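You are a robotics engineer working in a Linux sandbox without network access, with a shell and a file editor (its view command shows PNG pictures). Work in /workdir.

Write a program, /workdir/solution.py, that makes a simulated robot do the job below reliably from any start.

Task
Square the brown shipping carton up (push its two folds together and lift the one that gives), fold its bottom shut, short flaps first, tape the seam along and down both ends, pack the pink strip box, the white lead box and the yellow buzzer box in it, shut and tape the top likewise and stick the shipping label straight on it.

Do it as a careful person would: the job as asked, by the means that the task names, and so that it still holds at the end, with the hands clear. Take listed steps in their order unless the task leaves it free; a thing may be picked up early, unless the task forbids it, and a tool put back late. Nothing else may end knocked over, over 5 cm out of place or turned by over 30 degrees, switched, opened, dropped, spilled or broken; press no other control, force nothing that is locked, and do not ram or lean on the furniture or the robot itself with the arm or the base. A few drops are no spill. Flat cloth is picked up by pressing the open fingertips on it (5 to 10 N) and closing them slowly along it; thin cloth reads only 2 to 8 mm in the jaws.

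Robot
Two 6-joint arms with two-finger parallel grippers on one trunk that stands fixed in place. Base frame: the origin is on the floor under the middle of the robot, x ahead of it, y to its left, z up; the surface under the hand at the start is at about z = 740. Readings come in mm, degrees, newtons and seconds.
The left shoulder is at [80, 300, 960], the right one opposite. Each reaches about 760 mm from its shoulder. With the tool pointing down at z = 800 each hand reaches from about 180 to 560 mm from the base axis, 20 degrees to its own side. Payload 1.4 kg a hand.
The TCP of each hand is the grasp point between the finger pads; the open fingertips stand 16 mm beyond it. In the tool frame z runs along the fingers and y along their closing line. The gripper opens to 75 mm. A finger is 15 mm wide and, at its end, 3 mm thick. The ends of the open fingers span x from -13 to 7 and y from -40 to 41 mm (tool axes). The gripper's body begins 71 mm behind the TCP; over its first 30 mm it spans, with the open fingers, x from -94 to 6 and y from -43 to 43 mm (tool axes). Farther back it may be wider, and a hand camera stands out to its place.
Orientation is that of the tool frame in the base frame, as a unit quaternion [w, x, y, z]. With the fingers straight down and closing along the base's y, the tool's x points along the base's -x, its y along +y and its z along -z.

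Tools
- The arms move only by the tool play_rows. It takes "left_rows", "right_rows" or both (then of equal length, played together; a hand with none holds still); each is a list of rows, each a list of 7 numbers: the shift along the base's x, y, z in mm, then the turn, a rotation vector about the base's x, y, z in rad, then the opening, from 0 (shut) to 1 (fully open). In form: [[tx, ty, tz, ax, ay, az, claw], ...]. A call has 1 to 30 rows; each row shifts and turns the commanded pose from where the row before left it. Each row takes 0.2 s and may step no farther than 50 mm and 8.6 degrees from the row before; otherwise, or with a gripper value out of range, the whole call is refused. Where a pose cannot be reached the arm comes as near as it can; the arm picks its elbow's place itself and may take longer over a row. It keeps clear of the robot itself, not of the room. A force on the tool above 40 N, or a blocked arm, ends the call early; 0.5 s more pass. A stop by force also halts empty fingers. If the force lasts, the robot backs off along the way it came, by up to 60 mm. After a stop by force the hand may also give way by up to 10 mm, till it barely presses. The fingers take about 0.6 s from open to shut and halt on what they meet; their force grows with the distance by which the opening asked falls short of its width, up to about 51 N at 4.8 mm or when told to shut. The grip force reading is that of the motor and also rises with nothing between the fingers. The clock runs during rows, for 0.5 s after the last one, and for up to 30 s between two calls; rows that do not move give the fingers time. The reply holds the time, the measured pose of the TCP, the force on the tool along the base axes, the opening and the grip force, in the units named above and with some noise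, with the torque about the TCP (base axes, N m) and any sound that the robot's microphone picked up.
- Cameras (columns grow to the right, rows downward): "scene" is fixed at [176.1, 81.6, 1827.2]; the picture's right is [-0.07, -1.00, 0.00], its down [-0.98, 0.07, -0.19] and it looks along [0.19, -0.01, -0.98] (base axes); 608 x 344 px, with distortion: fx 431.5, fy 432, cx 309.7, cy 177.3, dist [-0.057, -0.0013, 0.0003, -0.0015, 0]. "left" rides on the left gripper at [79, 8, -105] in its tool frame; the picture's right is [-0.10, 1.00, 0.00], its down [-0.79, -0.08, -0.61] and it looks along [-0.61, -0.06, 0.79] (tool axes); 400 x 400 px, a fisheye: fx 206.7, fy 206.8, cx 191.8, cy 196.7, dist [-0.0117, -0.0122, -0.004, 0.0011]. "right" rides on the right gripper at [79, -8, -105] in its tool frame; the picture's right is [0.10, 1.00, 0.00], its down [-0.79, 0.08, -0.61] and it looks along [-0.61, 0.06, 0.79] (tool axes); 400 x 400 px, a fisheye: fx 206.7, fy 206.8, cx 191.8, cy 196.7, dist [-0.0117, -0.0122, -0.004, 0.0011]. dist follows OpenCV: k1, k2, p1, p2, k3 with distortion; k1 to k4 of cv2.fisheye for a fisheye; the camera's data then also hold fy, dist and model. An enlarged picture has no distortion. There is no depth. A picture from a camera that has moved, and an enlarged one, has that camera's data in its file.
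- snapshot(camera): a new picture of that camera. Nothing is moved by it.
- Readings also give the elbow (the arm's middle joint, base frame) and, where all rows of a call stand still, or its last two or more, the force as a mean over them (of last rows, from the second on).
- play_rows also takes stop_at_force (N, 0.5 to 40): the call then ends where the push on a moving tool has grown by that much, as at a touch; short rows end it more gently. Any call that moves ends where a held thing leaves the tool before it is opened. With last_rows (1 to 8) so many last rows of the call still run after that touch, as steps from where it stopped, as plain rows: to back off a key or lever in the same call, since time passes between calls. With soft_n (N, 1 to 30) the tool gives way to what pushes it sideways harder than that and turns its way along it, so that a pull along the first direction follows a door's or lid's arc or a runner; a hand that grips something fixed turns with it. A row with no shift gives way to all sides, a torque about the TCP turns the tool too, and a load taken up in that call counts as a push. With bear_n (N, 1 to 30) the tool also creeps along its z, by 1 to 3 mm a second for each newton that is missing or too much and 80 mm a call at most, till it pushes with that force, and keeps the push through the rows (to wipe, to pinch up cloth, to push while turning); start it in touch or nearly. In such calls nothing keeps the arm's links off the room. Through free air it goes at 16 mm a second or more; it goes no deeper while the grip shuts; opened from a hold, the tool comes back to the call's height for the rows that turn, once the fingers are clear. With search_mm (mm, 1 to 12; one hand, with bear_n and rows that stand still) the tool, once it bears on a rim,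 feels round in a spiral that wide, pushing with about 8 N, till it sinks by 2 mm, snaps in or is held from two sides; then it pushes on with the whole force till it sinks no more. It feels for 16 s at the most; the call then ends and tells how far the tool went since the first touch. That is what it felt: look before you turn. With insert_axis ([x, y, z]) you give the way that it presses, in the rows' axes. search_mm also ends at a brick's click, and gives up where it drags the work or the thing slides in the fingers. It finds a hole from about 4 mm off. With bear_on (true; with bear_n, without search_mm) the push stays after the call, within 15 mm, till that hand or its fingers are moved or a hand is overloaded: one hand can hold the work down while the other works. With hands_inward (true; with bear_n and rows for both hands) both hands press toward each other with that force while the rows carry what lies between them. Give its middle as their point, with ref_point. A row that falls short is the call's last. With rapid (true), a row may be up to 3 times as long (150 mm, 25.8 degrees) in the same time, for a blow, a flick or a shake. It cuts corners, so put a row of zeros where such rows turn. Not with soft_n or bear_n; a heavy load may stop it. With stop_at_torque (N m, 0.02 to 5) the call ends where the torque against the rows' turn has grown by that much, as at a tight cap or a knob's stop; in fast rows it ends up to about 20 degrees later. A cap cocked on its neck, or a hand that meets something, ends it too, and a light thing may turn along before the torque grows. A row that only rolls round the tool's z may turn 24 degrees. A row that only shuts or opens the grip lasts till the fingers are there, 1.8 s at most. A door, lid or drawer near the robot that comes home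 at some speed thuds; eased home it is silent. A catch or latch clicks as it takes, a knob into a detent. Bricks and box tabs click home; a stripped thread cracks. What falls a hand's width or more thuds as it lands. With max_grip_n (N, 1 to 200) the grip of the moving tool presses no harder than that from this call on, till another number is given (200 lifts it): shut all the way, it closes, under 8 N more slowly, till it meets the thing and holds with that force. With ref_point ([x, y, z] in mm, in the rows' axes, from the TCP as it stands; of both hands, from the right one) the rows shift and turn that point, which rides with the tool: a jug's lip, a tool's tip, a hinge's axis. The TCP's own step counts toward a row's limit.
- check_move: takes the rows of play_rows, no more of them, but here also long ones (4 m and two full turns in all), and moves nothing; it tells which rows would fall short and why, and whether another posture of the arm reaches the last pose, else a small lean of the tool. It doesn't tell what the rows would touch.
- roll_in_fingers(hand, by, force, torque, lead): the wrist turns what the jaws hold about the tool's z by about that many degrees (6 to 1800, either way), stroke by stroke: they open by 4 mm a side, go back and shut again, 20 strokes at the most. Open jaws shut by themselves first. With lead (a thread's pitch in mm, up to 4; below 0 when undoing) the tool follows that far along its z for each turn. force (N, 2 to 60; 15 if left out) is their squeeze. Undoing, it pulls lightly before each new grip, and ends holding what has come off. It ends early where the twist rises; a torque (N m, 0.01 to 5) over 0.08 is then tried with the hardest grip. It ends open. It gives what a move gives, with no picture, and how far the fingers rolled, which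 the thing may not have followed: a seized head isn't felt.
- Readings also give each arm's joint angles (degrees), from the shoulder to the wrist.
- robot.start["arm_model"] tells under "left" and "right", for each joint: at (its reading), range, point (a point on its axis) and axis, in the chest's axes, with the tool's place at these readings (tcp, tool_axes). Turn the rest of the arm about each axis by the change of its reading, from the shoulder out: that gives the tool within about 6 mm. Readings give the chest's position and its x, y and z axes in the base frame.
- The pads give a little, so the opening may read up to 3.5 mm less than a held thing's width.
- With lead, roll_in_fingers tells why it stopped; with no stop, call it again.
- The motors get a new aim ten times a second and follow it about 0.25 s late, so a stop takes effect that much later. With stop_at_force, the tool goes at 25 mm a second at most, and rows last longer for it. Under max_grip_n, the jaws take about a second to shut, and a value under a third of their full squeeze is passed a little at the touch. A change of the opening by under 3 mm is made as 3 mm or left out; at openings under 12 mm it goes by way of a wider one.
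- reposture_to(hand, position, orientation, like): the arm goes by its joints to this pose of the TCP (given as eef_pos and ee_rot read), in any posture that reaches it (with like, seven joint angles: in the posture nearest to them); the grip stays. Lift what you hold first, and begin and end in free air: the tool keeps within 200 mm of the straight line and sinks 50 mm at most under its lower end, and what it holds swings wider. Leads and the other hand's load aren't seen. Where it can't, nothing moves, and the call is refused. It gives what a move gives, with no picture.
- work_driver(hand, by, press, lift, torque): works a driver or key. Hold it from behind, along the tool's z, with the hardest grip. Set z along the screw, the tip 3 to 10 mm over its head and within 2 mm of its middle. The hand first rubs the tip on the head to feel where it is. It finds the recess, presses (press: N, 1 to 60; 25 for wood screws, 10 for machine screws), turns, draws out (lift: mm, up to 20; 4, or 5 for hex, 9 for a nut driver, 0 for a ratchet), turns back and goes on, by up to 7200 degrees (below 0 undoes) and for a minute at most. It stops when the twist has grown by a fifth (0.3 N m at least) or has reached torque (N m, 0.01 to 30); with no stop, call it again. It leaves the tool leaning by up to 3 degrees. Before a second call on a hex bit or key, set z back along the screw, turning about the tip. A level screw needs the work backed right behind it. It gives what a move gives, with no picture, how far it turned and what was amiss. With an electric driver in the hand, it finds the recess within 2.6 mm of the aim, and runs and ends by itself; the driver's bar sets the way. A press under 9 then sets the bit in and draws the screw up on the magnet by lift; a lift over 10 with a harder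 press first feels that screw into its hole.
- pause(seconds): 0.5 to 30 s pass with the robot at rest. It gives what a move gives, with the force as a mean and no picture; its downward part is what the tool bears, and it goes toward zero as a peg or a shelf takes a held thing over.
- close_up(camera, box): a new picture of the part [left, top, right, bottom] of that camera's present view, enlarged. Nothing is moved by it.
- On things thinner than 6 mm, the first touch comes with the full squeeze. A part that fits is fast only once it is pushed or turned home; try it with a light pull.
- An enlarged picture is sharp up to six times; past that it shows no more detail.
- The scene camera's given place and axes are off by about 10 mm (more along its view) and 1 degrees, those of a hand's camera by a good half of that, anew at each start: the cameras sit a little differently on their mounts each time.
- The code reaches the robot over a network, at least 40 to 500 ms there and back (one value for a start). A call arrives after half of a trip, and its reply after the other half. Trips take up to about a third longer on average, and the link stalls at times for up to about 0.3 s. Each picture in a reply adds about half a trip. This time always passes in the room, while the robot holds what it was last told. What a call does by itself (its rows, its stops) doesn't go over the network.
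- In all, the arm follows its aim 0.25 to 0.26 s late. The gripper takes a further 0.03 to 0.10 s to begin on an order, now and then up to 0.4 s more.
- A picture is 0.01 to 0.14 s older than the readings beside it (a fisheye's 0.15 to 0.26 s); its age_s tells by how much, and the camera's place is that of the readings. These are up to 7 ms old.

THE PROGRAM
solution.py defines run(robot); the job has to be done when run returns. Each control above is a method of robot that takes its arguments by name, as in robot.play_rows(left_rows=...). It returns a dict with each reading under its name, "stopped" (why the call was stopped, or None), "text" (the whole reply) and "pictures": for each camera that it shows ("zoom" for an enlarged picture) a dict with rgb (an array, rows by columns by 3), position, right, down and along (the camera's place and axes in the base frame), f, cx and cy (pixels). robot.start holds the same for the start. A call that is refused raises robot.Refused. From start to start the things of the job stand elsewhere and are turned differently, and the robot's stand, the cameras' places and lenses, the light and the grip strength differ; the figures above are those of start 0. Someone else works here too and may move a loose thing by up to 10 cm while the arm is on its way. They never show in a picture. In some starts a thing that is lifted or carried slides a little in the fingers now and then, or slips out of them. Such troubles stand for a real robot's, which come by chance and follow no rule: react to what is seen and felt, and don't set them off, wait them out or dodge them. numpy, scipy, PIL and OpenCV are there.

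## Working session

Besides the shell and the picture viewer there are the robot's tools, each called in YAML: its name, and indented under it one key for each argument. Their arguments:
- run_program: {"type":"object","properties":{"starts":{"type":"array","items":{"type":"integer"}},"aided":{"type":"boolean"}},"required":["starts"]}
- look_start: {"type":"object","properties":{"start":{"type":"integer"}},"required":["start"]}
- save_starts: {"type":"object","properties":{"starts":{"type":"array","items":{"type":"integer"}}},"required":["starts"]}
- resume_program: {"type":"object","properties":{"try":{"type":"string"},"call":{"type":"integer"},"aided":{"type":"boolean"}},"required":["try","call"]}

Start 0 reads:
time: 0.0
left_eef_pos: [303.7, 307.8, 1006.7]
left_ee_rot: [-0.001, 0.005, 1.0, 0.004]
left_wrist_force: [-0.3, -0.3, 0.8]
left_torque: [0.03, -0.01, 0.01]
left_grip_width: 75.0
left_grasp_force: 0.1
left_joint angles: [-1.2, 3.6, 0.0, 94.8, 81.6, 90.5, -1.8]
left_elbow: [96.9, 300.9, 1223.1]
right_eef_pos: [269.2, 2.4, 954.9]
right_ee_rot: [-0.004, -0.007, 1.0, 0.004]
right_wrist_force: [-0.2, 0.5, 0.3]
right_torque: [0.04, -0.02, 0.03]
right_grip_width: 75.0
right_grasp_force: 0.2
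right_joint angles: [49.8, 27.7, 0.0, 75.9, 76.4, 89.3, 48.9]
right_elbow: [151.9, -191.1, 1194.1]
chest position: [-0.2, -0.1, 960.1]
chest axes: [[1.0, -0.0002, 0.0], [0.0002, 1.0, 0.0], [0.0, 0.0, 1.0]]
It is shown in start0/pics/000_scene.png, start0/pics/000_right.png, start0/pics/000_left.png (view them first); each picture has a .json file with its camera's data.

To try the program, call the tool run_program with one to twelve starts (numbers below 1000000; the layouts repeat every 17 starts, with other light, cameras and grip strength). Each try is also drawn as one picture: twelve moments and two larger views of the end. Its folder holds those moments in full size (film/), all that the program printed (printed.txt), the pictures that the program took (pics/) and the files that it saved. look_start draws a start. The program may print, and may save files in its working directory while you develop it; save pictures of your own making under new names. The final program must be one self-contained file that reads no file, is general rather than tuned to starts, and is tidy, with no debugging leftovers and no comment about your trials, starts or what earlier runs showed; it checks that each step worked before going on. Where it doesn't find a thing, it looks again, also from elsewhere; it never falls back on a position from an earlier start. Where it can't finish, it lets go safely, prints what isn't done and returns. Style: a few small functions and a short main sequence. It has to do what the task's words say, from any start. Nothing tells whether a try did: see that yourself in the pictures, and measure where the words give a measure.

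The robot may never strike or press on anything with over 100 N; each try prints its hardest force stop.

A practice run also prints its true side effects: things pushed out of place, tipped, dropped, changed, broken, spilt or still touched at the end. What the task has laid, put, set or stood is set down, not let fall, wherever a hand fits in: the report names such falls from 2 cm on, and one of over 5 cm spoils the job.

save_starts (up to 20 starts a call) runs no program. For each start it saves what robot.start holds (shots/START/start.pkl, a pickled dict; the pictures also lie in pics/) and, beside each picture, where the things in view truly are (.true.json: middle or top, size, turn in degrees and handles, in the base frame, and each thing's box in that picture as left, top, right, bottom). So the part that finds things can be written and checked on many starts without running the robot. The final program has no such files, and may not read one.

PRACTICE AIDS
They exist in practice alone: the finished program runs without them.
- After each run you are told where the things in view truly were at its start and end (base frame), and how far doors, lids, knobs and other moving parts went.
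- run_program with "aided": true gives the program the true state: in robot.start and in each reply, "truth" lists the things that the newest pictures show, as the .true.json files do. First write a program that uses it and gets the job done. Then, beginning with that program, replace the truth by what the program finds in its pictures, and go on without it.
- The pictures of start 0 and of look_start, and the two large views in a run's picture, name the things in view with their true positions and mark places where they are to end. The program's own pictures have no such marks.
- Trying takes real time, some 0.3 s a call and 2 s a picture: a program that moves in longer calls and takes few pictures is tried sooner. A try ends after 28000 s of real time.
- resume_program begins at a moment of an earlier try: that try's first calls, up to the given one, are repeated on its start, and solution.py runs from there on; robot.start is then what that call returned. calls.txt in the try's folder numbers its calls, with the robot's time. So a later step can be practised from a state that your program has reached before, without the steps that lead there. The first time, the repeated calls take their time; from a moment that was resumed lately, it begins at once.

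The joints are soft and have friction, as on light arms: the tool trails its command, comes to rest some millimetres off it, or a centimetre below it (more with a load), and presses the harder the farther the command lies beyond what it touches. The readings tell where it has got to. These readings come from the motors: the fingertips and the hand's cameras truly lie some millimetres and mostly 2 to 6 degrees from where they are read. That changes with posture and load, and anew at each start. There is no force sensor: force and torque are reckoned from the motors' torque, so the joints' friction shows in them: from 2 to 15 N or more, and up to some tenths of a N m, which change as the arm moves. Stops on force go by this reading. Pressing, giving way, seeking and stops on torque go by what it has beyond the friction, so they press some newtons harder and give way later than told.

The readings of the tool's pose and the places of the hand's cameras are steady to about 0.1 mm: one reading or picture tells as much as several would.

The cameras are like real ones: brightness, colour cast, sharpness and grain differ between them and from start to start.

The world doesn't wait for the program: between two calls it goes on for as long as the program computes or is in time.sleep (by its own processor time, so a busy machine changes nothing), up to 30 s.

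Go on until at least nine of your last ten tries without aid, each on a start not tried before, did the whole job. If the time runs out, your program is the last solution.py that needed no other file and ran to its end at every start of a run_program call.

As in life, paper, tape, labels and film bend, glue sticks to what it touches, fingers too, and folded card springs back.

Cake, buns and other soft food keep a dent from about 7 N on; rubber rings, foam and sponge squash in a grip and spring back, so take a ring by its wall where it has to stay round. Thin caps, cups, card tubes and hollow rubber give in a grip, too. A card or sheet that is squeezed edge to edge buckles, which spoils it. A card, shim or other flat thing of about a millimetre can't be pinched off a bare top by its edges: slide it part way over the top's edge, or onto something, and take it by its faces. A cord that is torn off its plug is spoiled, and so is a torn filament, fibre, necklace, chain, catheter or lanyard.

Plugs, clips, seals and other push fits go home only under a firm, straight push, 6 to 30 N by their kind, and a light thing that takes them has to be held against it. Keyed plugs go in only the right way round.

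```bash
cd /workdir; ls -laR . | head -50; cat start0/pics/*.json; nproc; free -g; python3 -c "import cv2, numpy, scipy; print(cv2.__version__, numpy.__version__, scipy.__version__)"
```

```text
.:
total 16
drwxr-xr-x  4 agent agent 4096 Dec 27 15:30 .
drwxr-xr-x 22 root  root  4096 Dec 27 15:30 ..
drwxr-xr-x  2 agent agent 4096 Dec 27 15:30 pics
drwxr-xr-x  3 agent agent 4096 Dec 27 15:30 start0

./pics:
total 8
drwxr-xr-x 2 agent agent 4096 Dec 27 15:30 .
drwxr-xr-x 4 agent agent 4096 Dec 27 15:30 ..

./start0:
total 12
drwxr-xr-x 3 agent agent 4096 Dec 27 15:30 .
drwxr-xr-x 4 agent agent 4096 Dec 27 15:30 ..
drwxr-xr-x 2 agent agent 4096 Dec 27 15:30 pics

./start0/pics:
total 792
drwxr-xr-x 2 agent agent   4096 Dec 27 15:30 .
drwxr-xr-x 3 agent agent   4096 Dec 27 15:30 ..
-rw-r--r-- 1 agent agent    274 Jan  1  1970 000_left.json
-rw-r--r-- 1 agent agent 247802 Jan  1  1970 000_left.png
-rw-r--r-- 1 agent agent    272 Jan  1  1970 000_right.json
-rw-r--r-- 1 agent agent 218361 Jan  1  1970 000_right.png
-rw-r--r-- 1 agent agent    275 Jan  1  1970 000_scene.json
-rw-r--r-- 1 agent agent 318821 Jan  1  1970 000_scene.png
{"position": [224.7, 316.0, 1111.8], "right": [0.1073, 0.9942, 0.0092], "down": [0.7869, -0.0905, 0.6104], "along": [0.6077, -0.0583, -0.7921], "f": 206.7, "cx": 191.8, "cy": 196.7, "fy": 206.8, "dist": [-0.0117, -0.0122, -0.004, 0.0011], "model": "fisheye", "age_s": 0.177}{"position": [191.9, -7.0, 1060.3], "right": [-0.1123, 0.9936, 0.0105], "down": [0.7916, 0.0831, 0.6054], "along": [0.6006, 0.0763, -0.7959], "f": 206.7, "cx": 191.8, "cy": 196.7, "fy": 206.8, "dist": [-0.0117, -0.0122, -0.004, 0.0011], "model": "fisheye", "age_s": 0.166}{"position": [176.1, 81.6, 1827.2], "right": [-0.0672, -0.9977, 0.0], "down": [-0.9786, 0.0659, -0.1948], "along":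 [0.1943, -0.0131, -0.9808], "f": 431.5, "cx": 309.7, "cy": 177.3, "fy": 432.0, "dist": [-0.057, -0.0013, 0.0003, -0.0015, 0], "model": "radial", "age_s": 0.123}2
               total        used        free      shared  buff/cache   available
Mem:               3           0           3           0           0           3
Swap:              0           0           0
4.12.0 2.3.5 1.16.1
```

View /workdir/start0/pics/000_scene.png

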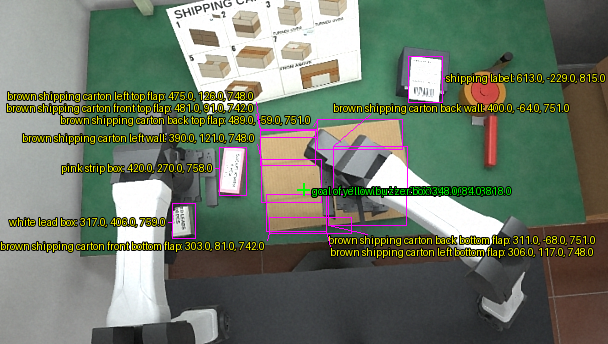

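View /workdir/start0/pics/000_right.png

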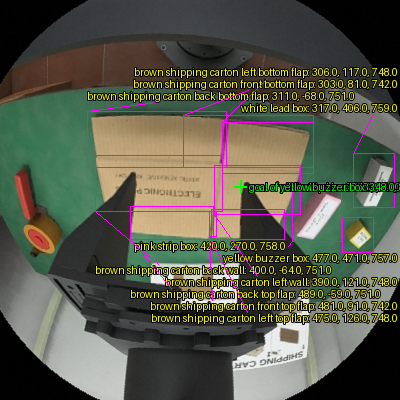

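View /workdir/start0/pics/000_left.png

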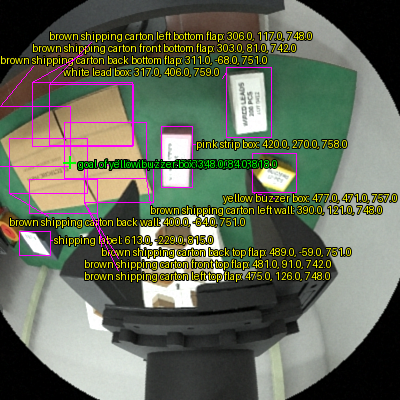

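save_starts:
  starts: [0,1,2,3,4,5,6,7,8,9,10,11,12,13,14,15,16]

```text
shots/0: start.pkl, pics/000_scene.true.json, pics/000_right.true.json, pics/000_left.true.json
shots/1: start.pkl, pics/000_scene.true.json, pics/000_right.true.json, pics/000_left.true.json
shots/2: start.pkl, pics/000_scene.true.json, pics/000_right.true.json, pics/000_left.true.json
shots/3: start.pkl, pics/000_scene.true.json, pics/000_right.true.json, pics/000_left.true.json
shots/4: start.pkl, pics/000_scene.true.json, pics/000_right.true.json, pics/000_left.true.json
shots/5: start.pkl, pics/000_scene.true.json, pics/000_right.true.json, pics/000_left.true.json
shots/6: start.pkl, pics/000_scene.true.json, pics/000_right.true.json, pics/000_left.true.json
shots/7: start.pkl, pics/000_scene.true.json, pics/000_right.true.json, pics/000_left.true.json
shots/8: start.pkl, pics/000_scene.true.json, pics/000_right.true.json, pics/000_left.true.json
shots/9: start.pkl, pics/000_scene.true.json, pics/000_right.true.json, pics/000_left.true.json
shots/10: start.pkl, pics/000_scene.true.json, pics/000_right.true.json, pics/000_left.true.json
shots/11: start.pkl, pics/000_scene.true.json, pics/000_right.true.json, pics/000_left.true.json
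shots/12: start.pkl, pics/000_scene.true.json, pics/000_right.true.json, pics/000_left.true.json
shots/13: start.pkl, pics/000_scene.true.json, pics/000_right.true.json, pics/000_left.true.json
shots/14: start.pkl, pics/000_scene.true.json, pics/000_right.true.json, pics/000_left.true.json
shots/15: start.pkl, pics/000_scene.true.json, pics/000_right.true.json, pics/000_left.true.json
shots/16: start.pkl, pics/000_scene.true.json, pics/000_right.true.json, pics/000_left.true.json
```

look_start:
  start: 1

```text
time: 0.0
left_eef_pos: [337.1, 207.8, 982.5]
left_ee_rot: [0.001, 0.003, 1.0, 0.003]
left_wrist_force: [-0.1, -0.6, 0.0]
left_torque: [0.0, -0.05, 0.01]
left_grip_width: 75.0
left_grasp_force: 0.0
left_joint angles: [16.2, 13.5, 0.0, 88.8, 77.6, 90.3, 15.8]
left_elbow: [139.1, 277.0, 1216.9]
right_eef_pos: [263.8, -62.7, 1009.0]
right_ee_rot: [0.0, -0.008, 1.0, -0.001]
right_wrist_force: [-0.3, -1.0, -0.2]
right_torque: [0.01, 0.0, -0.03]
right_grip_width: 75.0
right_grasp_force: 0.0
right_joint angles: [43.9, 16.4, 0.0, 79.2, 84.5, 90.0, 42.9]
right_elbow: [127.9, -235.0, 1213.0]
chest position: [-0.0, -0.1, 959.9]
chest axes: [[1.0, -0.0002, 0.0], [0.0002, 1.0, 0.0], [0.0, 0.0, 1.0]]
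pictures: runs/002_start1/pics/000_scene.png, runs/002_start1/pics/000_right.png, runs/002_start1/pics/000_left.png
```

```bash
cd /workdir; ls shots/0 shots/0/pics; cat shots/0/pics/000_scene.true.json; echo; python3 -c "
import pickle
d=pickle.load(open('shots/0/start.pkl','rb'))
for k,v in d.items():
    if k!='pictures': print(k, ':', v)
for k,v in d['pictures'].items():
    print(k,{a:(b if a!='rgb' else b.shape) for a,b in v.items()})
"
```

```text
shots/0:
pics
start.pkl

shots/0/pics:
000_left.json
000_left.png
000_left.true.json
000_right.json
000_right.png
000_right.true.json
000_scene.json
000_scene.png
000_scene.true.json
{"time_s": 0.0, "things": [{"name": "pink strip box", "centre": [420.0, 270.0, 758.0], "size": [115.0, 52.0, 36.0], "yaw": 171.0, "tilt": 0, "foot_top_z": [740.0, 776.0], "box": [219, 147, 246, 195]}, {"name": "brown shipping carton inside", "top": [348.0, 84.0, 818.0], "size": [208.0, 138.0], "yaw": -87.0}, {"name": "white lead box", "centre": [317.0, 406.0, 759.0], "size": [105.0, 55.0, 38.0], "yaw": -175.0, "tilt": 0, "foot_top_z": [740.0, 778.0], "box": [172, 203, 195, 238]}, {"name": "yellow buzzer box", "centre": [477.0, 471.0, 757.0], "size": [80.0, 54.0, 34.0], "yaw": 65.0, "tilt": 0, "foot_top_z": [740.0, 774.0]}, {"name": "shipping label", "centre": [613.0, -229.0, 815.0], "size": [76.0, 114.0, 0.0], "yaw": -101.0, "tilt": 0, "foot_top_z": [814.0, 816.0], "box": [408, 56, 442, 102]}, {"name": "brown shipping carton back bottom flap", "centre": [311.0, -68.0, 751.0], "handles": [[284.0, -106.0, 751.0]], "moves": "turns", "axis": [0.05, -1.0, 0.0], "pivot": [350.0, -66.0, 751.0], "now": 0.0, "shut_open": [90.0, 0.0], "box": [328, 194, 406, 225]}, {"name": "brown shipping carton front bottom flap", "centre": [303.0, 81.0, 742.0], "handles":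 [[272.0, 115.0, 742.0]], "moves": "turns", "axis": [-0.05, 1.0, 0.0], "pivot": [342.0, 83.0, 742.0], "now": 0.0, "shut_open": [90.0, 0.0], "box": [269, 217, 351, 233]}, {"name": "brown shipping carton left bottom flap", "centre": [306.0, 117.0, 748.0], "handles": [[277.0, 91.0, 749.0]], "moves": "turns", "axis": [0.05, -1.0, 0.03], "pivot": [344.0, 119.0, 748.0], "now": 0.0, "shut_open": [90.0, 0.0], "box": [266, 194, 326, 231]}, {"name": "brown shipping carton back wall", "centre": [400.0, -64.0, 751.0], "moves": "turns", "axis": [-1.0, -0.05, 0.0], "pivot": [406.0, -174.0, 749.0], "now": 178.0, "shut_open": [90.0, 0.0], "box": [333, 146, 407, 194]}, {"name": "brown shipping carton left wall", "centre": [390.0, 121.0, 748.0], "moves": "turns", "axis": [-1.0, -0.05, 0.0], "pivot": [394.0, 46.0, 749.0], "now": 2.0, "shut_open": [90.0, 0.0], "box": [261, 159, 321, 202]}, {"name": "brown shipping carton back top flap", "centre": [489.0, -59.0, 751.0], "handles": [[519.0, -57.0, 751.0]], "moves": "turns", "axis": [-0.05, 1.0, 0.0], "pivot": [451.0, -61.0, 751.0], "now": 0.0, "shut_open": [90.0, 0.0], "box": [317, 119, 402, 149]}, {"name": "brown shipping carton front top flap", "centre": [481.0, 91.0, 742.0], "handles": [[511.0, 92.0, 742.0]], "moves": "turns", "axis": [0.05, -1.0, 0.0], "pivot": [443.0, 89.0, 742.0], "now": 0.0, "shut_open": [90.0, 0.0], "box": [260, 129, 317, 137]}, {"name": "brown shipping carton left top flap", "centre": [475.0, 126.0, 748.0], "handles": [[505.0, 127.0, 748.0]], "moves": "turns", "axis": [-0.05, 1.0, -0.03], "pivot": [437.0, 124.0, 748.0], "now": 0.0, "shut_open": [90.0, 0.0], "box": [260, 130, 315, 165]}]}
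stopped : None
text : time: 0.0
left_eef_pos: [303.7, 307.8, 1006.7]
left_ee_rot: [-0.001, 0.005, 1.0, 0.004]
left_wrist_force: [-0.3, -0.3, 0.8]
left_torque: [0.03, -0.01, 0.01]
left_grip_width: 75.0
left_grasp_force: 0.1
left_joint angles: [-1.2, 3.6, 0.0, 94.8, 81.6, 90.5, -1.8]
left_elbow: [96.9, 300.9, 1223.1]
right_eef_pos: [269.2, 2.4, 954.9]
right_ee_rot: [-0.004, -0.007, 1.0, 0.004]
right_wrist_force: [-0.2, 0.5, 0.3]
right_torque: [0.04, -0.02, 0.03]
right_grip_width: 75.0
right_grasp_force: 0.2
right_joint angles: [49.8, 27.7, 0.0, 75.9, 76.4, 89.3, 48.9]
right_elbow: [151.9, -191.1, 1194.1]
chest position: [-0.2, -0.1, 960.1]
chest axes: [[1.0, -0.0002, 0.0], [0.0002, 1.0, 0.0], [0.0, 0.0, 1.0]]
time : 0.0
left_eef_pos : [303.7, 307.8, 1006.7]
left_ee_rot : [-0.001, 0.005, 1.0, 0.004]
left_wrist_force : [-0.3, -0.3, 0.8]
left_torque : [0.03, -0.01, 0.01]
left_grip_width : 75.0
left_grasp_force : 0.1
left_joint angles : [-1.2, 3.6, 0.0, 94.8, 81.6, 90.5, -1.8]
left_elbow : [96.9, 300.9, 1223.1]
right_eef_pos : [269.2, 2.4, 954.9]
right_ee_rot : [-0.004, -0.007, 1.0, 0.004]
right_wrist_force : [-0.2, 0.5, 0.3]
right_torque : [0.04, -0.02, 0.03]
right_grip_width : 75.0
right_grasp_force : 0.2
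right_joint angles : [49.8, 27.7, 0.0, 75.9, 76.4, 89.3, 48.9]
right_elbow : [151.9, -191.1, 1194.1]
chest position : [-0.2, -0.1, 960.1]
chest axes : [[1.0, -0.0002, 0.0], [0.0002, 1.0, 0.0], [0.0, 0.0, 1.0]]
arm_model : {'left': {'at': [-1.19, 3.64, 0.0, 94.78, 81.62, 90.53, -1.78], 'range': [[-148.0, 173.0], [-88.0, 118.0], [0.0, 0.0], [2.0, 175.0], [-88.0, 88.0], [2.0, 178.0], [-118.0, 118.0]], 'point': [[60.0, 300.0, -40.9], [80.0, 300.4, 0.0], [80.0, 300.4, 0.0], [96.7, 300.7, 263.5], [347.8, 306.0, 287.0], [387.3, 306.8, 212.9], [347.7, 306.3, 177.7]], 'axis': [[0.0, 0.0, -1.0], [-0.0208, 0.9998, 0.0], [0.0, 0.0, 0.0], [-0.0208, 0.9998, 0.0], [-0.0208, 0.9998, 0.0], [0.9998, 0.0208, -0.0007], [0.0008, -0.0092, 1.0]], 'slides': [False, False, False, False, False, False, False], 'tcp': [303.6, 308.0, 46.7], 'tool_axes': [[-1.0, 0.0102, 0.0009], [0.0102, 0.9999, 0.0092], [-0.0008, 0.0092, -1.0]]}, 'right': {'at': [49.8, 27.67, 0.0, 75.87, 76.4, 89.25, 48.95], 'range': [[-148.0, 173.0], [-88.0, 118.0], [0.0, 0.0], [2.0, 175.0], [-88.0, 88.0], [2.0, 178.0], [-118.0, 118.0]], 'point': [[60.0, -300.0, -40.9], [72.9, -284.7, 0.0], [72.9, -284.7, 0.0], [152.0, -191.1, 233.8], [314.8, 1.6, 234.8], [340.4, 31.8, 160.8], [314.5, 2.0, 125.5]], 'axis': [[0.0, 0.0, 1.0], [-0.7638, 0.6454, 0.0], [0.0, 0.0, 0.0], [-0.7638, 0.6454, 0.0], [-0.7638, 0.6454, 0.0], [-0.6454, -0.7638, -0.0009], [-0.0094, 0.0092, -0.9999]], 'slides': [False, False, False, False, False, False, False], 'tcp': [269.3, 2.5, -5.1], 'tool_axes': [[-0.9998, -0.015, 0.0093], [-0.0149, 0.9998, 0.0093], [-0.0094, 0.0092, -0.9999]]}}
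scene {'position': array([ 176.1,   81.6, 1827.2]), 'right': array([-0.0672, -0.9977,  0.    ]), 'down': array([-0.9786,  0.0659, -0.1948]), 'along': array([ 0.1943, -0.0131, -0.9808]), 'f': 431.5, 'cx': 309.7, 'cy': 177.3, 'fy': 432.0, 'dist': array([-0.057 , -0.0013,  0.0003, -0.0015,  0.    ]), 'model': 'radial', 'age_s': 0.123, 'rgb': (344, 608, 3)}
right {'position': array([ 191.9,   -7. , 1060.3]), 'right': array([-0.1123,  0.9936,  0.0105]), 'down': array([0.7916, 0.0831, 0.6054]), 'along': array([ 0.6006,  0.0763, -0.7959]), 'f': 206.7, 'cx': 191.8, 'cy': 196.7, 'fy': 206.8, 'dist': array([-0.0117, -0.0122, -0.004 ,  0.0011]), 'model': 'fisheye', 'age_s': 0.166, 'rgb': (400, 400, 3)}
left {'position': array([ 224.7,  316. , 1111.8]), 'right': array([0.1073, 0.9942, 0.0092]), 'down': array([ 0.7869, -0.0905,  0.6104]), 'along': array([ 0.6077, -0.0583, -0.7921]), 'f': 206.7, 'cx': 191.8, 'cy': 196.7, 'fy': 206.8, 'dist': array([-0.0117, -0.0122, -0.004 ,  0.0011]), 'model': 'fisheye', 'age_s': 0.177, 'rgb': (400, 400, 3)}
```

```bash
cd /workdir; python3 -c "
import pickle, numpy as np, cv2, json
ims=[]
for s in range(17):
    d=pickle.load(open(f'shots/{s}/start.pkl','rb'))
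    im=d['pictures']['scene']['rgb'][:,:,::-1].copy()
    cv2.putText(im,str(s),(5,25),0,0.9,(0,0,255),2)
    ims.append(im)
ims.append(np.zeros_like(ims[0]))
cv2.imwrite('pics/all_a.png',np.vstack([np.hstack(ims[i:i+3]) for i in range(0,9,3)]))
cv2.imwrite('pics/all_b.png',np.vstack([np.hstack(ims[i:i+3]) for i in range(9,18,3)]))
for s in range(17):
    T={}
    for c in ['scene','left','right']:
        for t in json.load(open(f'shots/{s}/pics/000_{c}.true.json'))['things']: T[t['name']]=t
    print(s)
    for n,t in T.items():
        if 'flap' in n or 'wall' in n: continue
        print('   ',n,t.get('centre',t.get('top')),t.get('size'),t.get('yaw'))
"
```

```text
0
    pink strip box [420.0, 270.0, 758.0] [115.0, 52.0, 36.0] 171.0
    brown shipping carton inside [348.0, 84.0, 818.0] [208.0, 138.0] -87.0
    white lead box [317.0, 406.0, 759.0] [105.0, 55.0, 38.0] -175.0
    yellow buzzer box [477.0, 471.0, 757.0] [80.0, 54.0, 34.0] 65.0
    shipping label [613.0, -229.0, 815.0] [76.0, 114.0, 0.0] -101.0
1
    pink strip box [407.0, 228.0, 758.0] [115.0, 52.0, 36.0] -69.0
    brown shipping carton inside [370.0, 24.0, 818.0] [208.0, 138.0] -85.0
    white lead box [398.0, 392.0, 759.0] [105.0, 55.0, 38.0] -108.0
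    yellow buzzer box [522.0, 283.0, 757.0] [80.0, 54.0, 34.0] -89.0
    shipping label [536.0, -283.0, 815.0] [76.0, 114.0, 0.0] -85.0
    label feeder [562.0, -281.0, 777.0] [120.0, 118.0, 75.0] -85.0
2
    pink strip box [428.0, 278.0, 758.0] [115.0, 52.0, 36.0] 28.0
    brown shipping carton inside [414.0, -21.0, 818.0] [208.0, 138.0] -72.0
    white lead box [602.0, 291.0, 759.0] [105.0, 55.0, 38.0] 30.0
    yellow buzzer box [696.0, 48.0, 757.0] [80.0, 54.0, 34.0] 9.0
    shipping label [652.0, -299.0, 815.0] [76.0, 114.0, 0.0] -115.0
3
    brown shipping carton [473.0, 3.0, 742.0] [220.0, 101.0, 4.0] -68.0
    pink strip box [478.0, 205.0, 758.0] [115.0, 52.0, 36.0] -170.0
    brown shipping carton inside [432.0, -14.0, 818.0] [208.0, 138.0] -68.0
    white lead box [465.0, 385.0, 759.0] [105.0, 55.0, 38.0] 92.0
    yellow buzzer box [602.0, 216.0, 757.0] [80.0, 54.0, 34.0] -68.0
    shipping label [712.0, -279.0, 815.0] [76.0, 114.0, 0.0] -95.0
4
    brown shipping carton [352.0, -39.0, 742.0] [220.0, 101.0, 4.0] -93.0
    pink strip box [332.0, 260.0, 758.0] [115.0, 52.0, 36.0] -99.0
    brown shipping carton inside [307.0, -36.0, 818.0] [208.0, 138.0] -93.0
    white lead box [472.0, 308.0, 759.0] [105.0, 55.0, 38.0] -8.0
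    yellow buzzer box [512.0, 147.0, 757.0] [80.0, 54.0, 34.0] 146.0
    shipping label [500.0, -328.0, 815.0] [76.0, 114.0, 0.0] -99.0
    label feeder [525.0, -332.0, 777.0] [120.0, 118.0, 75.0] -99.0
5
    pink strip box [435.0, 65.0, 758.0] [115.0, 52.0, 36.0] 8.0
    brown shipping carton inside [352.0, -106.0, 818.0] [208.0, 138.0] -99.0
    white lead box [459.0, 279.0, 759.0] [105.0, 55.0, 38.0] 76.0
    yellow buzzer box [647.0, 211.0, 757.0] [80.0, 54.0, 34.0] -174.0
    shipping label [565.0, -440.0, 815.0] [76.0, 114.0, 0.0] -95.0
    leaflet [729.0, -122.0, 873.0] [420.0, 193.0, 265.0] -95.0
6
    pink strip box [410.0, 195.0, 758.0] [115.0, 52.0, 36.0] -4.0
    white lead box [444.0, 337.0, 759.0] [105.0, 55.0, 38.0] -58.0
    yellow buzzer box [650.0, 171.0, 757.0] [80.0, 54.0, 34.0] -48.0
    shipping label [605.0, -350.0, 815.0] [76.0, 114.0, 0.0] -90.0
7
    brown shipping carton [300.0, 84.0, 742.0] [220.0, 101.0, 4.0] -70.0
    pink strip box [428.0, 331.0, 758.0] [115.0, 52.0, 36.0] -49.0
    brown shipping carton inside [259.0, 68.0, 818.0] [208.0, 138.0] -70.0
    white lead box [260.0, 283.0, 759.0] [105.0, 55.0, 38.0] -154.0
    yellow buzzer box [570.0, -63.0, 757.0] [80.0, 54.0, 34.0] -151.0
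    shipping label [524.0, -335.0, 815.0] [76.0, 114.0, 0.0] -85.0
    red tape gun [381.0, -492.0, 769.0] [307.0, 125.0, 58.0] 3.0
    label feeder [550.0, -333.0, 777.0] [120.0, 118.0, 75.0] -85.0
8
    pink strip box [443.0, 120.0, 758.0] [115.0, 52.0, 36.0] -47.0
    brown shipping carton inside [451.0, -77.0, 818.0] [208.0, 138.0] -121.0
    white lead box [483.0, 330.0, 759.0] [105.0, 55.0, 38.0] 63.0
    yellow buzzer box [647.0, 233.0, 757.0] [80.0, 54.0, 34.0] 43.0
    shipping label [688.0, -386.0, 815.0] [76.0, 114.0, 0.0] -82.0
    red tape gun [483.0, -482.0, 769.0] [307.0, 125.0, 58.0] 0.0
9
    brown shipping carton [339.0, -27.0, 742.0] [220.0, 101.0, 4.0] -94.0
    pink strip box [303.0, 176.0, 758.0] [115.0, 52.0, 36.0] -9.0
    brown shipping carton inside [295.0, -24.0, 818.0] [208.0, 138.0] -94.0
    white lead box [240.0, 327.0, 759.0] [105.0, 55.0, 38.0] -108.0
    yellow buzzer box [400.0, 366.0, 757.0] [80.0, 54.0, 34.0] 80.0
    shipping label [544.0, -361.0, 815.0] [76.0, 114.0, 0.0] -96.0
10
    brown shipping carton [445.0, 8.0, 742.0] [220.0, 101.0, 4.0] -76.0
    pink strip box [524.0, 225.0, 758.0] [115.0, 52.0, 36.0] -31.0
    brown shipping carton inside [401.0, -2.0, 818.0] [208.0, 138.0] -76.0
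    white lead box [431.0, 377.0, 759.0] [105.0, 55.0, 38.0] -73.0
    yellow buzzer box [580.0, 341.0, 757.0] [80.0, 54.0, 34.0] -178.0
    shipping label [695.0, -282.0, 815.0] [76.0, 114.0, 0.0] -94.0
    red tape gun [464.0, -455.0, 769.0] [307.0, 125.0, 58.0] 13.0
11
    brown shipping carton [370.0, -5.0, 742.0] [220.0, 101.0, 4.0] -90.0
    pink strip box [435.0, 272.0, 758.0] [115.0, 52.0, 36.0] 74.0
    brown shipping carton inside [325.0, -5.0, 818.0] [208.0, 138.0] -90.0
    white lead box [253.0, 295.0, 759.0] [105.0, 55.0, 38.0] 25.0
    yellow buzzer box [550.0, 146.0, 757.0] [80.0, 54.0, 34.0] 58.0
    shipping label [505.0, -350.0, 815.0] [76.0, 114.0, 0.0] -90.0
    label feeder [531.0, -350.0, 777.0] [120.0, 118.0, 75.0] -90.0
    leaflet [719.0, -30.0, 873.0] [420.0, 193.0, 265.0] -90.0
12
    pink strip box [338.0, 217.0, 758.0] [115.0, 52.0, 36.0] 178.0
    brown shipping carton inside [368.0, 3.0, 818.0] [208.0, 138.0] -93.0
    white lead box [453.0, 308.0, 759.0] [105.0, 55.0, 38.0] 11.0
    yellow buzzer box [617.0, 151.0, 757.0] [80.0, 54.0, 34.0] -45.0
    shipping label [605.0, -335.0, 815.0] [76.0, 114.0, 0.0] -83.0
    label feeder [630.0, -332.0, 777.0] [120.0, 118.0, 75.0] -83.0
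13
    brown shipping carton [261.0, -80.0, 742.0] [220.0, 101.0, 4.0] -80.0
    pink strip box [332.0, 186.0, 758.0] [115.0, 52.0, 36.0] 36.0
    brown shipping carton inside [217.0, -88.0, 818.0] [208.0, 138.0] -80.0
    white lead box [229.0, 336.0, 759.0] [105.0, 55.0, 38.0] 129.0
    yellow buzzer box [455.0, 149.0, 757.0] [80.0, 54.0, 34.0] -12.0
    shipping label [543.0, -408.0, 815.0] [76.0, 114.0, 0.0] -66.0
    red tape gun [323.0, -478.0, 769.0] [307.0, 125.0, 58.0] 3.0
    label feeder [567.0, -397.0, 777.0] [120.0, 118.0, 75.0] -66.0
14
    pink strip box [557.0, -39.0, 758.0] [115.0, 52.0, 36.0] 89.0
    brown shipping carton inside [320.0, -107.0, 818.0] [208.0, 138.0] -83.0
    white lead box [389.0, 237.0, 759.0] [105.0, 55.0, 38.0] 34.0
    yellow buzzer box [328.0, 114.0, 757.0] [80.0, 54.0, 34.0] 42.0
    shipping label [594.0, -382.0, 815.0] [76.0, 114.0, 0.0] -115.0
    label feeder [617.0, -393.0, 777.0] [120.0, 118.0, 75.0] -115.0
    leaflet [726.0, -84.0, 873.0] [420.0, 193.0, 265.0] -93.0
    red tape gun [479.0, -562.0, 769.0] [307.0, 125.0, 58.0] 4.0
15
    pink strip box [366.0, 252.0, 758.0] [115.0, 52.0, 36.0] 144.0
    brown shipping carton inside [311.0, 31.0, 818.0] [208.0, 138.0] -122.0
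    white lead box [220.0, 367.0, 759.0] [105.0, 55.0, 38.0] -120.0
    yellow buzzer box [423.0, 382.0, 757.0] [80.0, 54.0, 34.0] 95.0
    shipping label [460.0, -293.0, 815.0] [76.0, 114.0, 0.0] -90.0
    label feeder [486.0, -293.0, 777.0] [120.0, 118.0, 75.0] -90.0
    leaflet [694.0, -5.0, 873.0] [420.0, 193.0, 265.0] -87.0
16
    pink strip box [240.0, 113.0, 758.0] [115.0, 52.0, 36.0] -9.0
    brown shipping carton inside [403.0, -188.0, 818.0] [208.0, 138.0] -177.0
    white lead box [399.0, 237.0, 759.0] [105.0, 55.0, 38.0] 1.0
    yellow buzzer box [512.0, 153.0, 757.0] [80.0, 54.0, 34.0] 44.0
    shipping label [455.0, -450.0, 815.0] [76.0, 114.0, 0.0] -90.0
    label feeder [481.0, -450.0, 777.0] [120.0, 118.0, 75.0] -90.0
    red tape gun [344.0, -576.0, 769.0] [307.0, 125.0, 58.0] 10.0
    leaflet [669.0, -130.0, 873.0] [420.0, 193.0, 265.0] -90.0
```

View /workdir/pics/all_a.png

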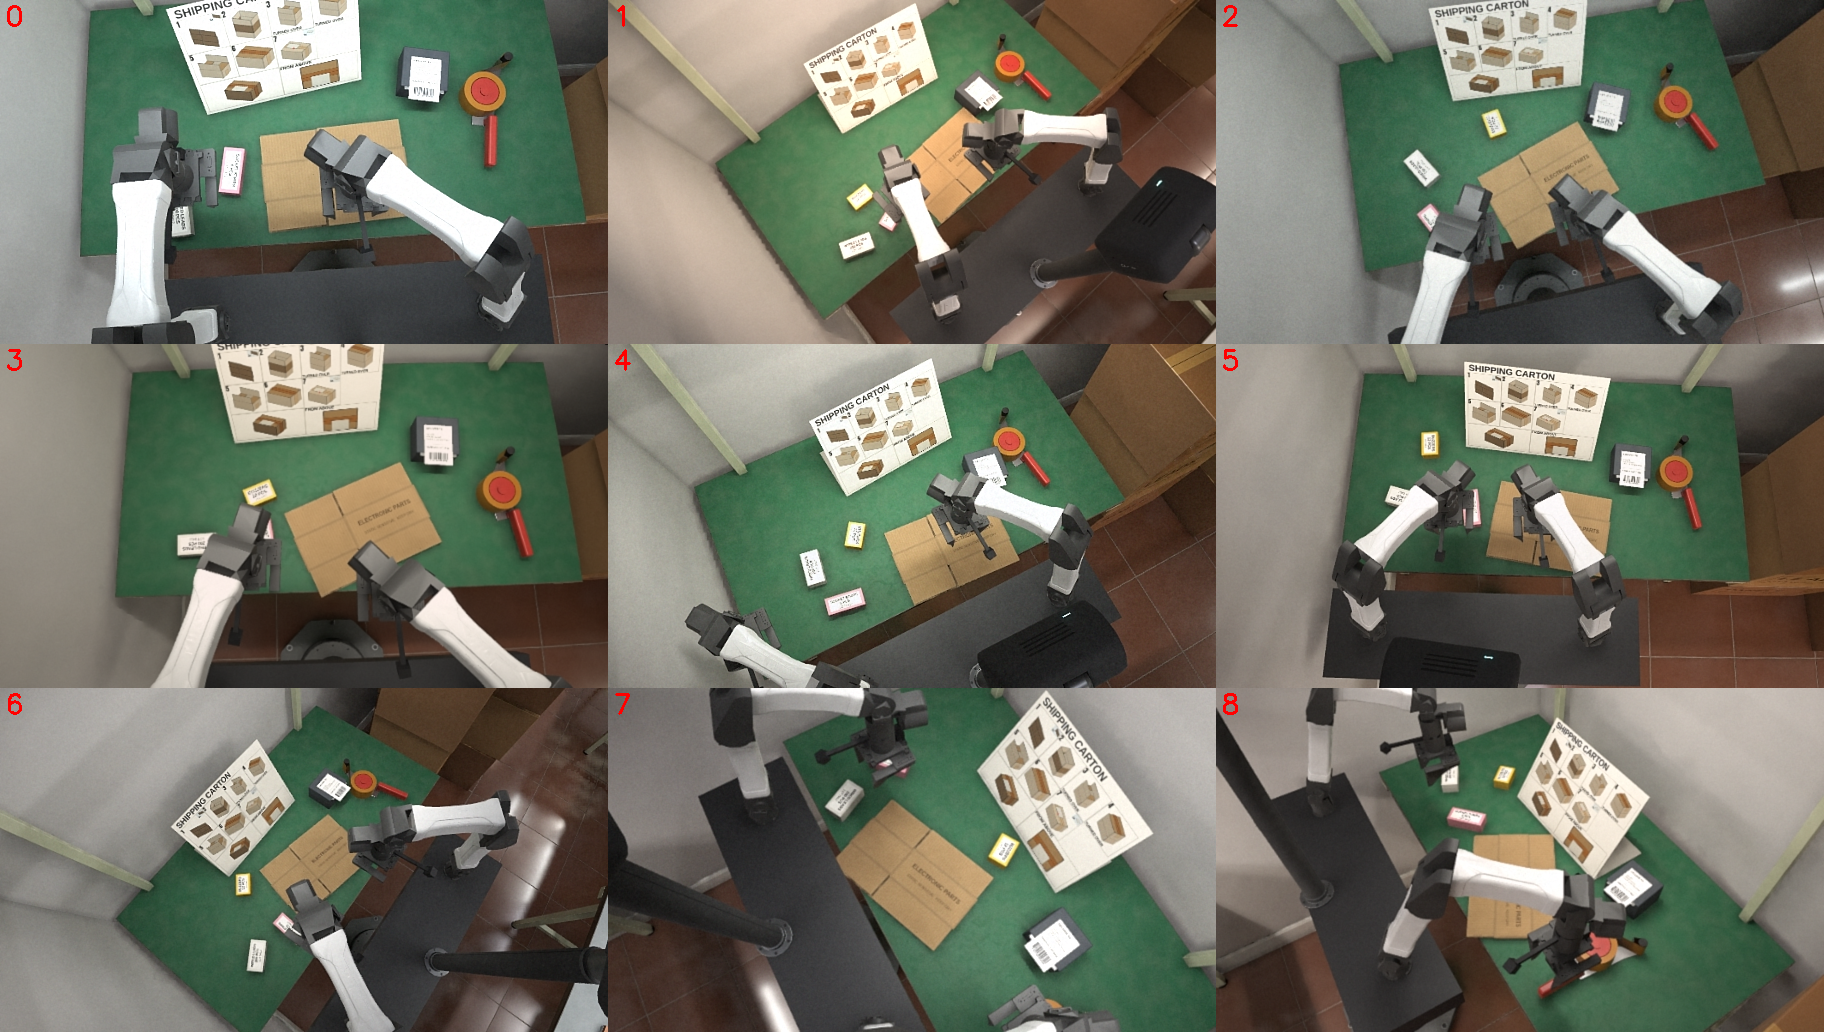

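View /workdir/pics/all_b.png

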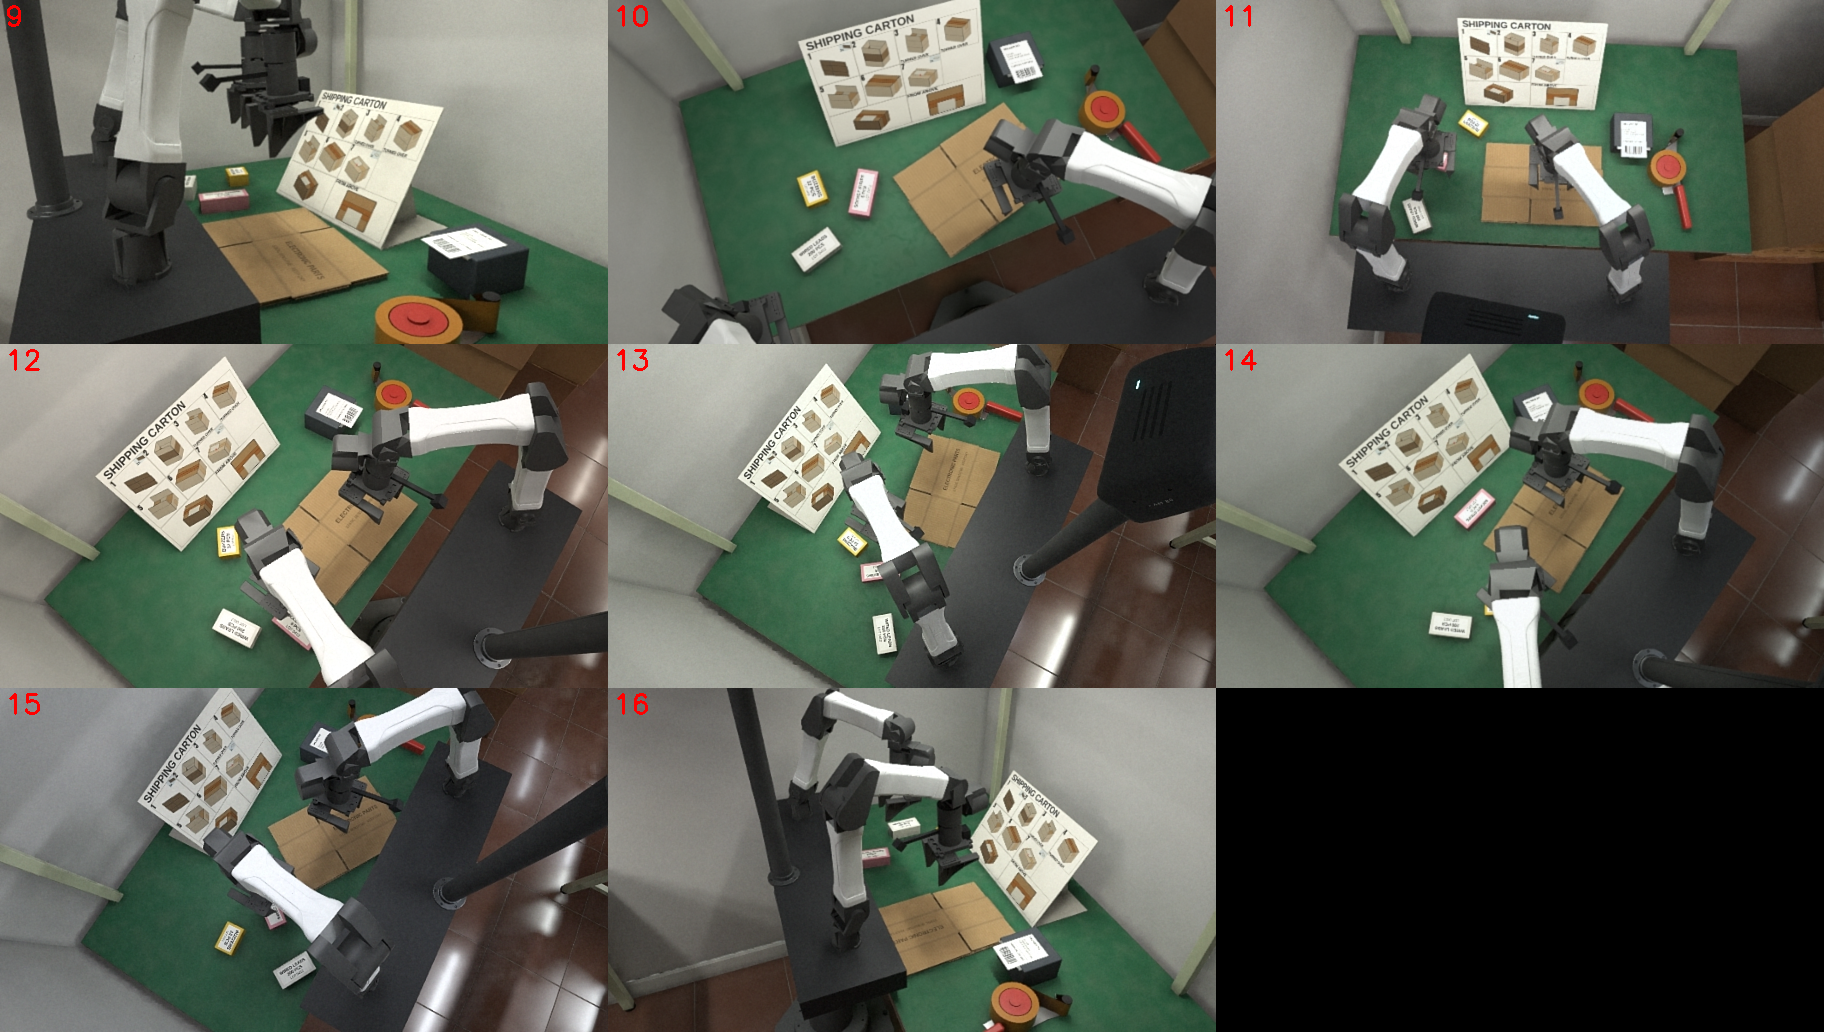

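```bash
cd /workdir; cat > solution.py <<'EOF'
import numpy as np
def run(robot):
    print(robot.start.keys())
    for t in robot.start.get('truth', []): print(t)
    r = robot.play_rows(left_rows=[[0,30,15,0,0,0,1]]*8, right_rows=[[-10,-40,25,0,0,0,1]]*8)
    print(r['text'])
    for box in ([160,0,370,120],[165,0,270,60],[255,0,365,60],[190,50,290,115],[270,45,365,105],[380,35,470,115],[440,40,540,180],[450,45,530,105],[455,90,515,140],[250,110,420,240]):
        r = robot.close_up(camera='scene', box=box)
        print(r['text'])
EOF
```

```text
(no output)
```

run_program:
  starts: [0]
  aided: true

```text
start 0: the program ran to its end; ended at 3 s after 11 calls; force stops 0; side effects: none; picture: runs/003_start0/film.png
truly, at the start (base frame, mm): pink strip box middle [420.0, 270.0, 758.0], turned 171.0 degrees; brown shipping carton inside top [348.0, 84.0, 818.0], turned -87.0 degrees; white lead box middle [317.0, 406.0, 759.0], turned -175.0 degrees; yellow buzzer box middle [477.0, 471.0, 757.0], turned 65.0 degrees; shipping label middle [613.0, -229.0, 815.0], turned -101.0 degrees; brown shipping carton back bottom flap middle [311.0, -68.0, 751.0], turned to 0.0 degrees (shut 90.0, open 0.0); brown shipping carton front bottom flap middle [303.0, 81.0, 742.0], turned to 0.0 degrees (shut 90.0, open 0.0); brown shipping carton left bottom flap middle [306.0, 117.0, 748.0], turned to 0.0 degrees (shut 90.0, open 0.0); brown shipping carton back wall middle [400.0, -64.0, 751.0], turned to 178.0 degrees (shut 90.0, open 0.0); brown shipping carton left wall middle [390.0, 121.0, 748.0], turned to 2.0 degrees (shut 90.0, open 0.0); brown shipping carton back top flap middle [489.0, -59.0, 751.0], turned to 0.0 degrees (shut 90.0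, open 0.0); brown shipping carton front top flap middle [481.0, 91.0, 742.0], turned to 0.0 degrees (shut 90.0, open 0.0); brown shipping carton left top flap middle [475.0, 126.0, 748.0], turned to 0.0 degrees (shut 90.0, open 0.0)
truly, at the end (base frame, mm): brown shipping carton middle [392.0, 86.0, 742.0], turned -87.0 degrees; pink strip box middle [420.0, 270.0, 758.0], turned 171.0 degrees; brown shipping carton inside top [348.0, 84.0, 818.0], turned -87.0 degrees; white lead box middle [317.0, 406.0, 759.0], turned -175.0 degrees; yellow buzzer box middle [477.0, 471.0, 757.0], turned 65.0 degrees; shipping label middle [613.0, -229.0, 815.0], turned -101.0 degrees; brown shipping carton back bottom flap middle [311.0, -68.0, 751.0], turned to 0.0 degrees (shut 90.0, open 0.0); brown shipping carton back wall middle [400.0, -64.0, 751.0], turned to 178.0 degrees (shut 90.0, open 0.0); brown shipping carton front bottom flap middle [303.0, 81.0, 742.0], turned to 0.0 degrees (shut 90.0, open 0.0); brown shipping carton left bottom flap middle [306.0, 117.0, 748.0], turned to 0.0 degrees (shut 90.0, open 0.0); brown shipping carton back top flap middle [489.0, -59.0, 751.0], turned to 0.0 degrees (shut 90.0, open 0.0); brown shipping carton left wall middle [390.0, 121.0, 748.0], turned to 2.0 degrees (shut 90.0, open 0.0); brown shipping carton left top flap middle [475.0, 126.0, 748.0], turned to 0.0 degrees (shut 90.0, open 0.0); brown shipping carton front top flap middle [481.0, 91.0, 742.0], turned to 0.0 degrees (shut 90.0, open 0.0)
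truly, parts that move: brown shipping carton back bottom flap turns from 90 (shut) to 0 (open) degrees: 0 at the start, 0 to 0 on the way, 0 at the end; brown shipping carton front bottom flap turns from 90 (shut) to 0 (open) degrees: 0 at the start, 0 to 0 on the way, 0 at the end; brown shipping carton left bottom flap turns from 90 (shut) to 0 (open) degrees: 0 at the start, 0 to 0 on the way, 0 at the end; brown shipping carton back wall turns from 90 (shut) to 0 (open) degrees: 178 at the start, 178 to 178 on the way, 178 at the end; brown shipping carton left wall turns from 90 (shut) to 0 (open) degrees: 2 at the start, 2 to 2 on the way, 2 at the end; brown shipping carton back top flap turns from 90 (shut) to 0 (open) degrees: 0 at the start, 0 to 0 on the way, 0 at the end; brown shipping carton front top flap turns from 90 (shut) to 0 (open) degrees: 0 at the start, 0 to 0 on the way, 0 at the end; brown shipping carton left top flap turns from 90 (shut) to 0 (open) degrees: 0 at the start, 0 to 0 on the way, 0 at the end
ipping carton back wall', 'centre': [400.0, -64.0, 751.0], 'moves': 'turns', 'axis': [-1.0, -0.05, 0.0], 'pivot': [406.0, -174.0, 749.0], 'now': 178.0, 'shut_open': [90.0, 0.0]}
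{'name': 'brown shipping carton left wall', 'centre': [390.0, 121.0, 748.0], 'moves': 'turns', 'axis': [-1.0, -0.05, 0.0], 'pivot': [394.0, 46.0, 749.0], 'now': 2.0, 'shut_open': [90.0, 0.0]}
{'name': 'brown shipping carton back top flap', 'centre': [489.0, -59.0, 751.0], 'handles': [[519.0, -57.0, 751.0]], 'moves': 'turns', 'axis': [-0.05, 1.0, 0.0], 'pivot': [451.0, -61.0, 751.0], 'now': 0.0, 'shut_open': [90.0, 0.0]}
{'name': 'brown shipping carton front top flap', 'centre': [481.0, 91.0, 742.0], 'handles': [[511.0, 92.0, 742.0]], 'moves': 'turns', 'axis': [0.05, -1.0, 0.0], 'pivot': [443.0, 89.0, 742.0], 'now': 0.0, 'shut_open': [90.0, 0.0]}
{'name': 'brown shipping carton left top flap', 'centre': [475.0, 126.0, 748.0], 'handles': [[505.0, 127.0, 748.0]], 'moves': 'turns', 'axis': [-0.05, 1.0, -0.03], 'pivot': [437.0, 124.0, 748.0], 'now': 0.0, 'shut_open': [90.0, 0.0]}
time: 1.2
left_eef_pos: [302.2, 365.3, 1033.5]
left_ee_rot: [0.006, -0.002, 1.0, 0.007]
left_wrist_force: [-3.7, -1.1, -2.8]
left_torque: [0.04, -0.04, 0.04]
left_grip_width: 75.0
left_grasp_force: 0.1
left_joint angles: [-12.5, 5.0, 0.0, 87.1, 87.1, 90.6, -12.3]
left_elbow: [102.0, 308.8, 1223.1]
left hand out of reach, approached as far as the arm can: row 3 (row 3: joint 4 at its end (1 is at the shoulder); short by 35.0 mm and 0.0 degrees)
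right_eef_pos: [241.6, -112.3, 1031.6]
right_ee_rot: [0.004, 0.003, 1.0, 0.011]
right_wrist_force: [0.9, 0.9, 2.3]
right_torque: [0.03, 0.0, -0.07]
right_grip_width: 75.0
right_grasp_force: 0.0
right_joint angles: [39.3, 4.5, 0.0, 88.1, 86.2, 89.3, 39.7]
right_elbow: [91.0, -273.9, 1223.1]
left joints allow a turn about the tool's z of: [110.0, -140.0]
right joints allow a turn about the tool's z of: [80.0, -170.0]
chest position: [-0.2, -0.1, 960.1]
chest axes: [[1.0, 0.0, 0.0], [0.0, 1.0, 0.0001], [0.0, -0.0001, 1.0]]
2.82 times; it has an f, cx and cy of its own
5.55 times; it has an f, cx and cy of its own
5.46 times; it has an f, cx and cy of its own
5.23 times; it has an f, cx and cy of its own
5.69 times; it has an f, cx and cy of its own
4.21 times; it has an f, cx and cy of its own
2.41 times; it has an f, cx and cy of its own
5.53 times; it has an f, cx and cy of its own
6.74 times; it has an f, cx and cy of its own
2.65 times; it has an f, cx and cy of its own
```

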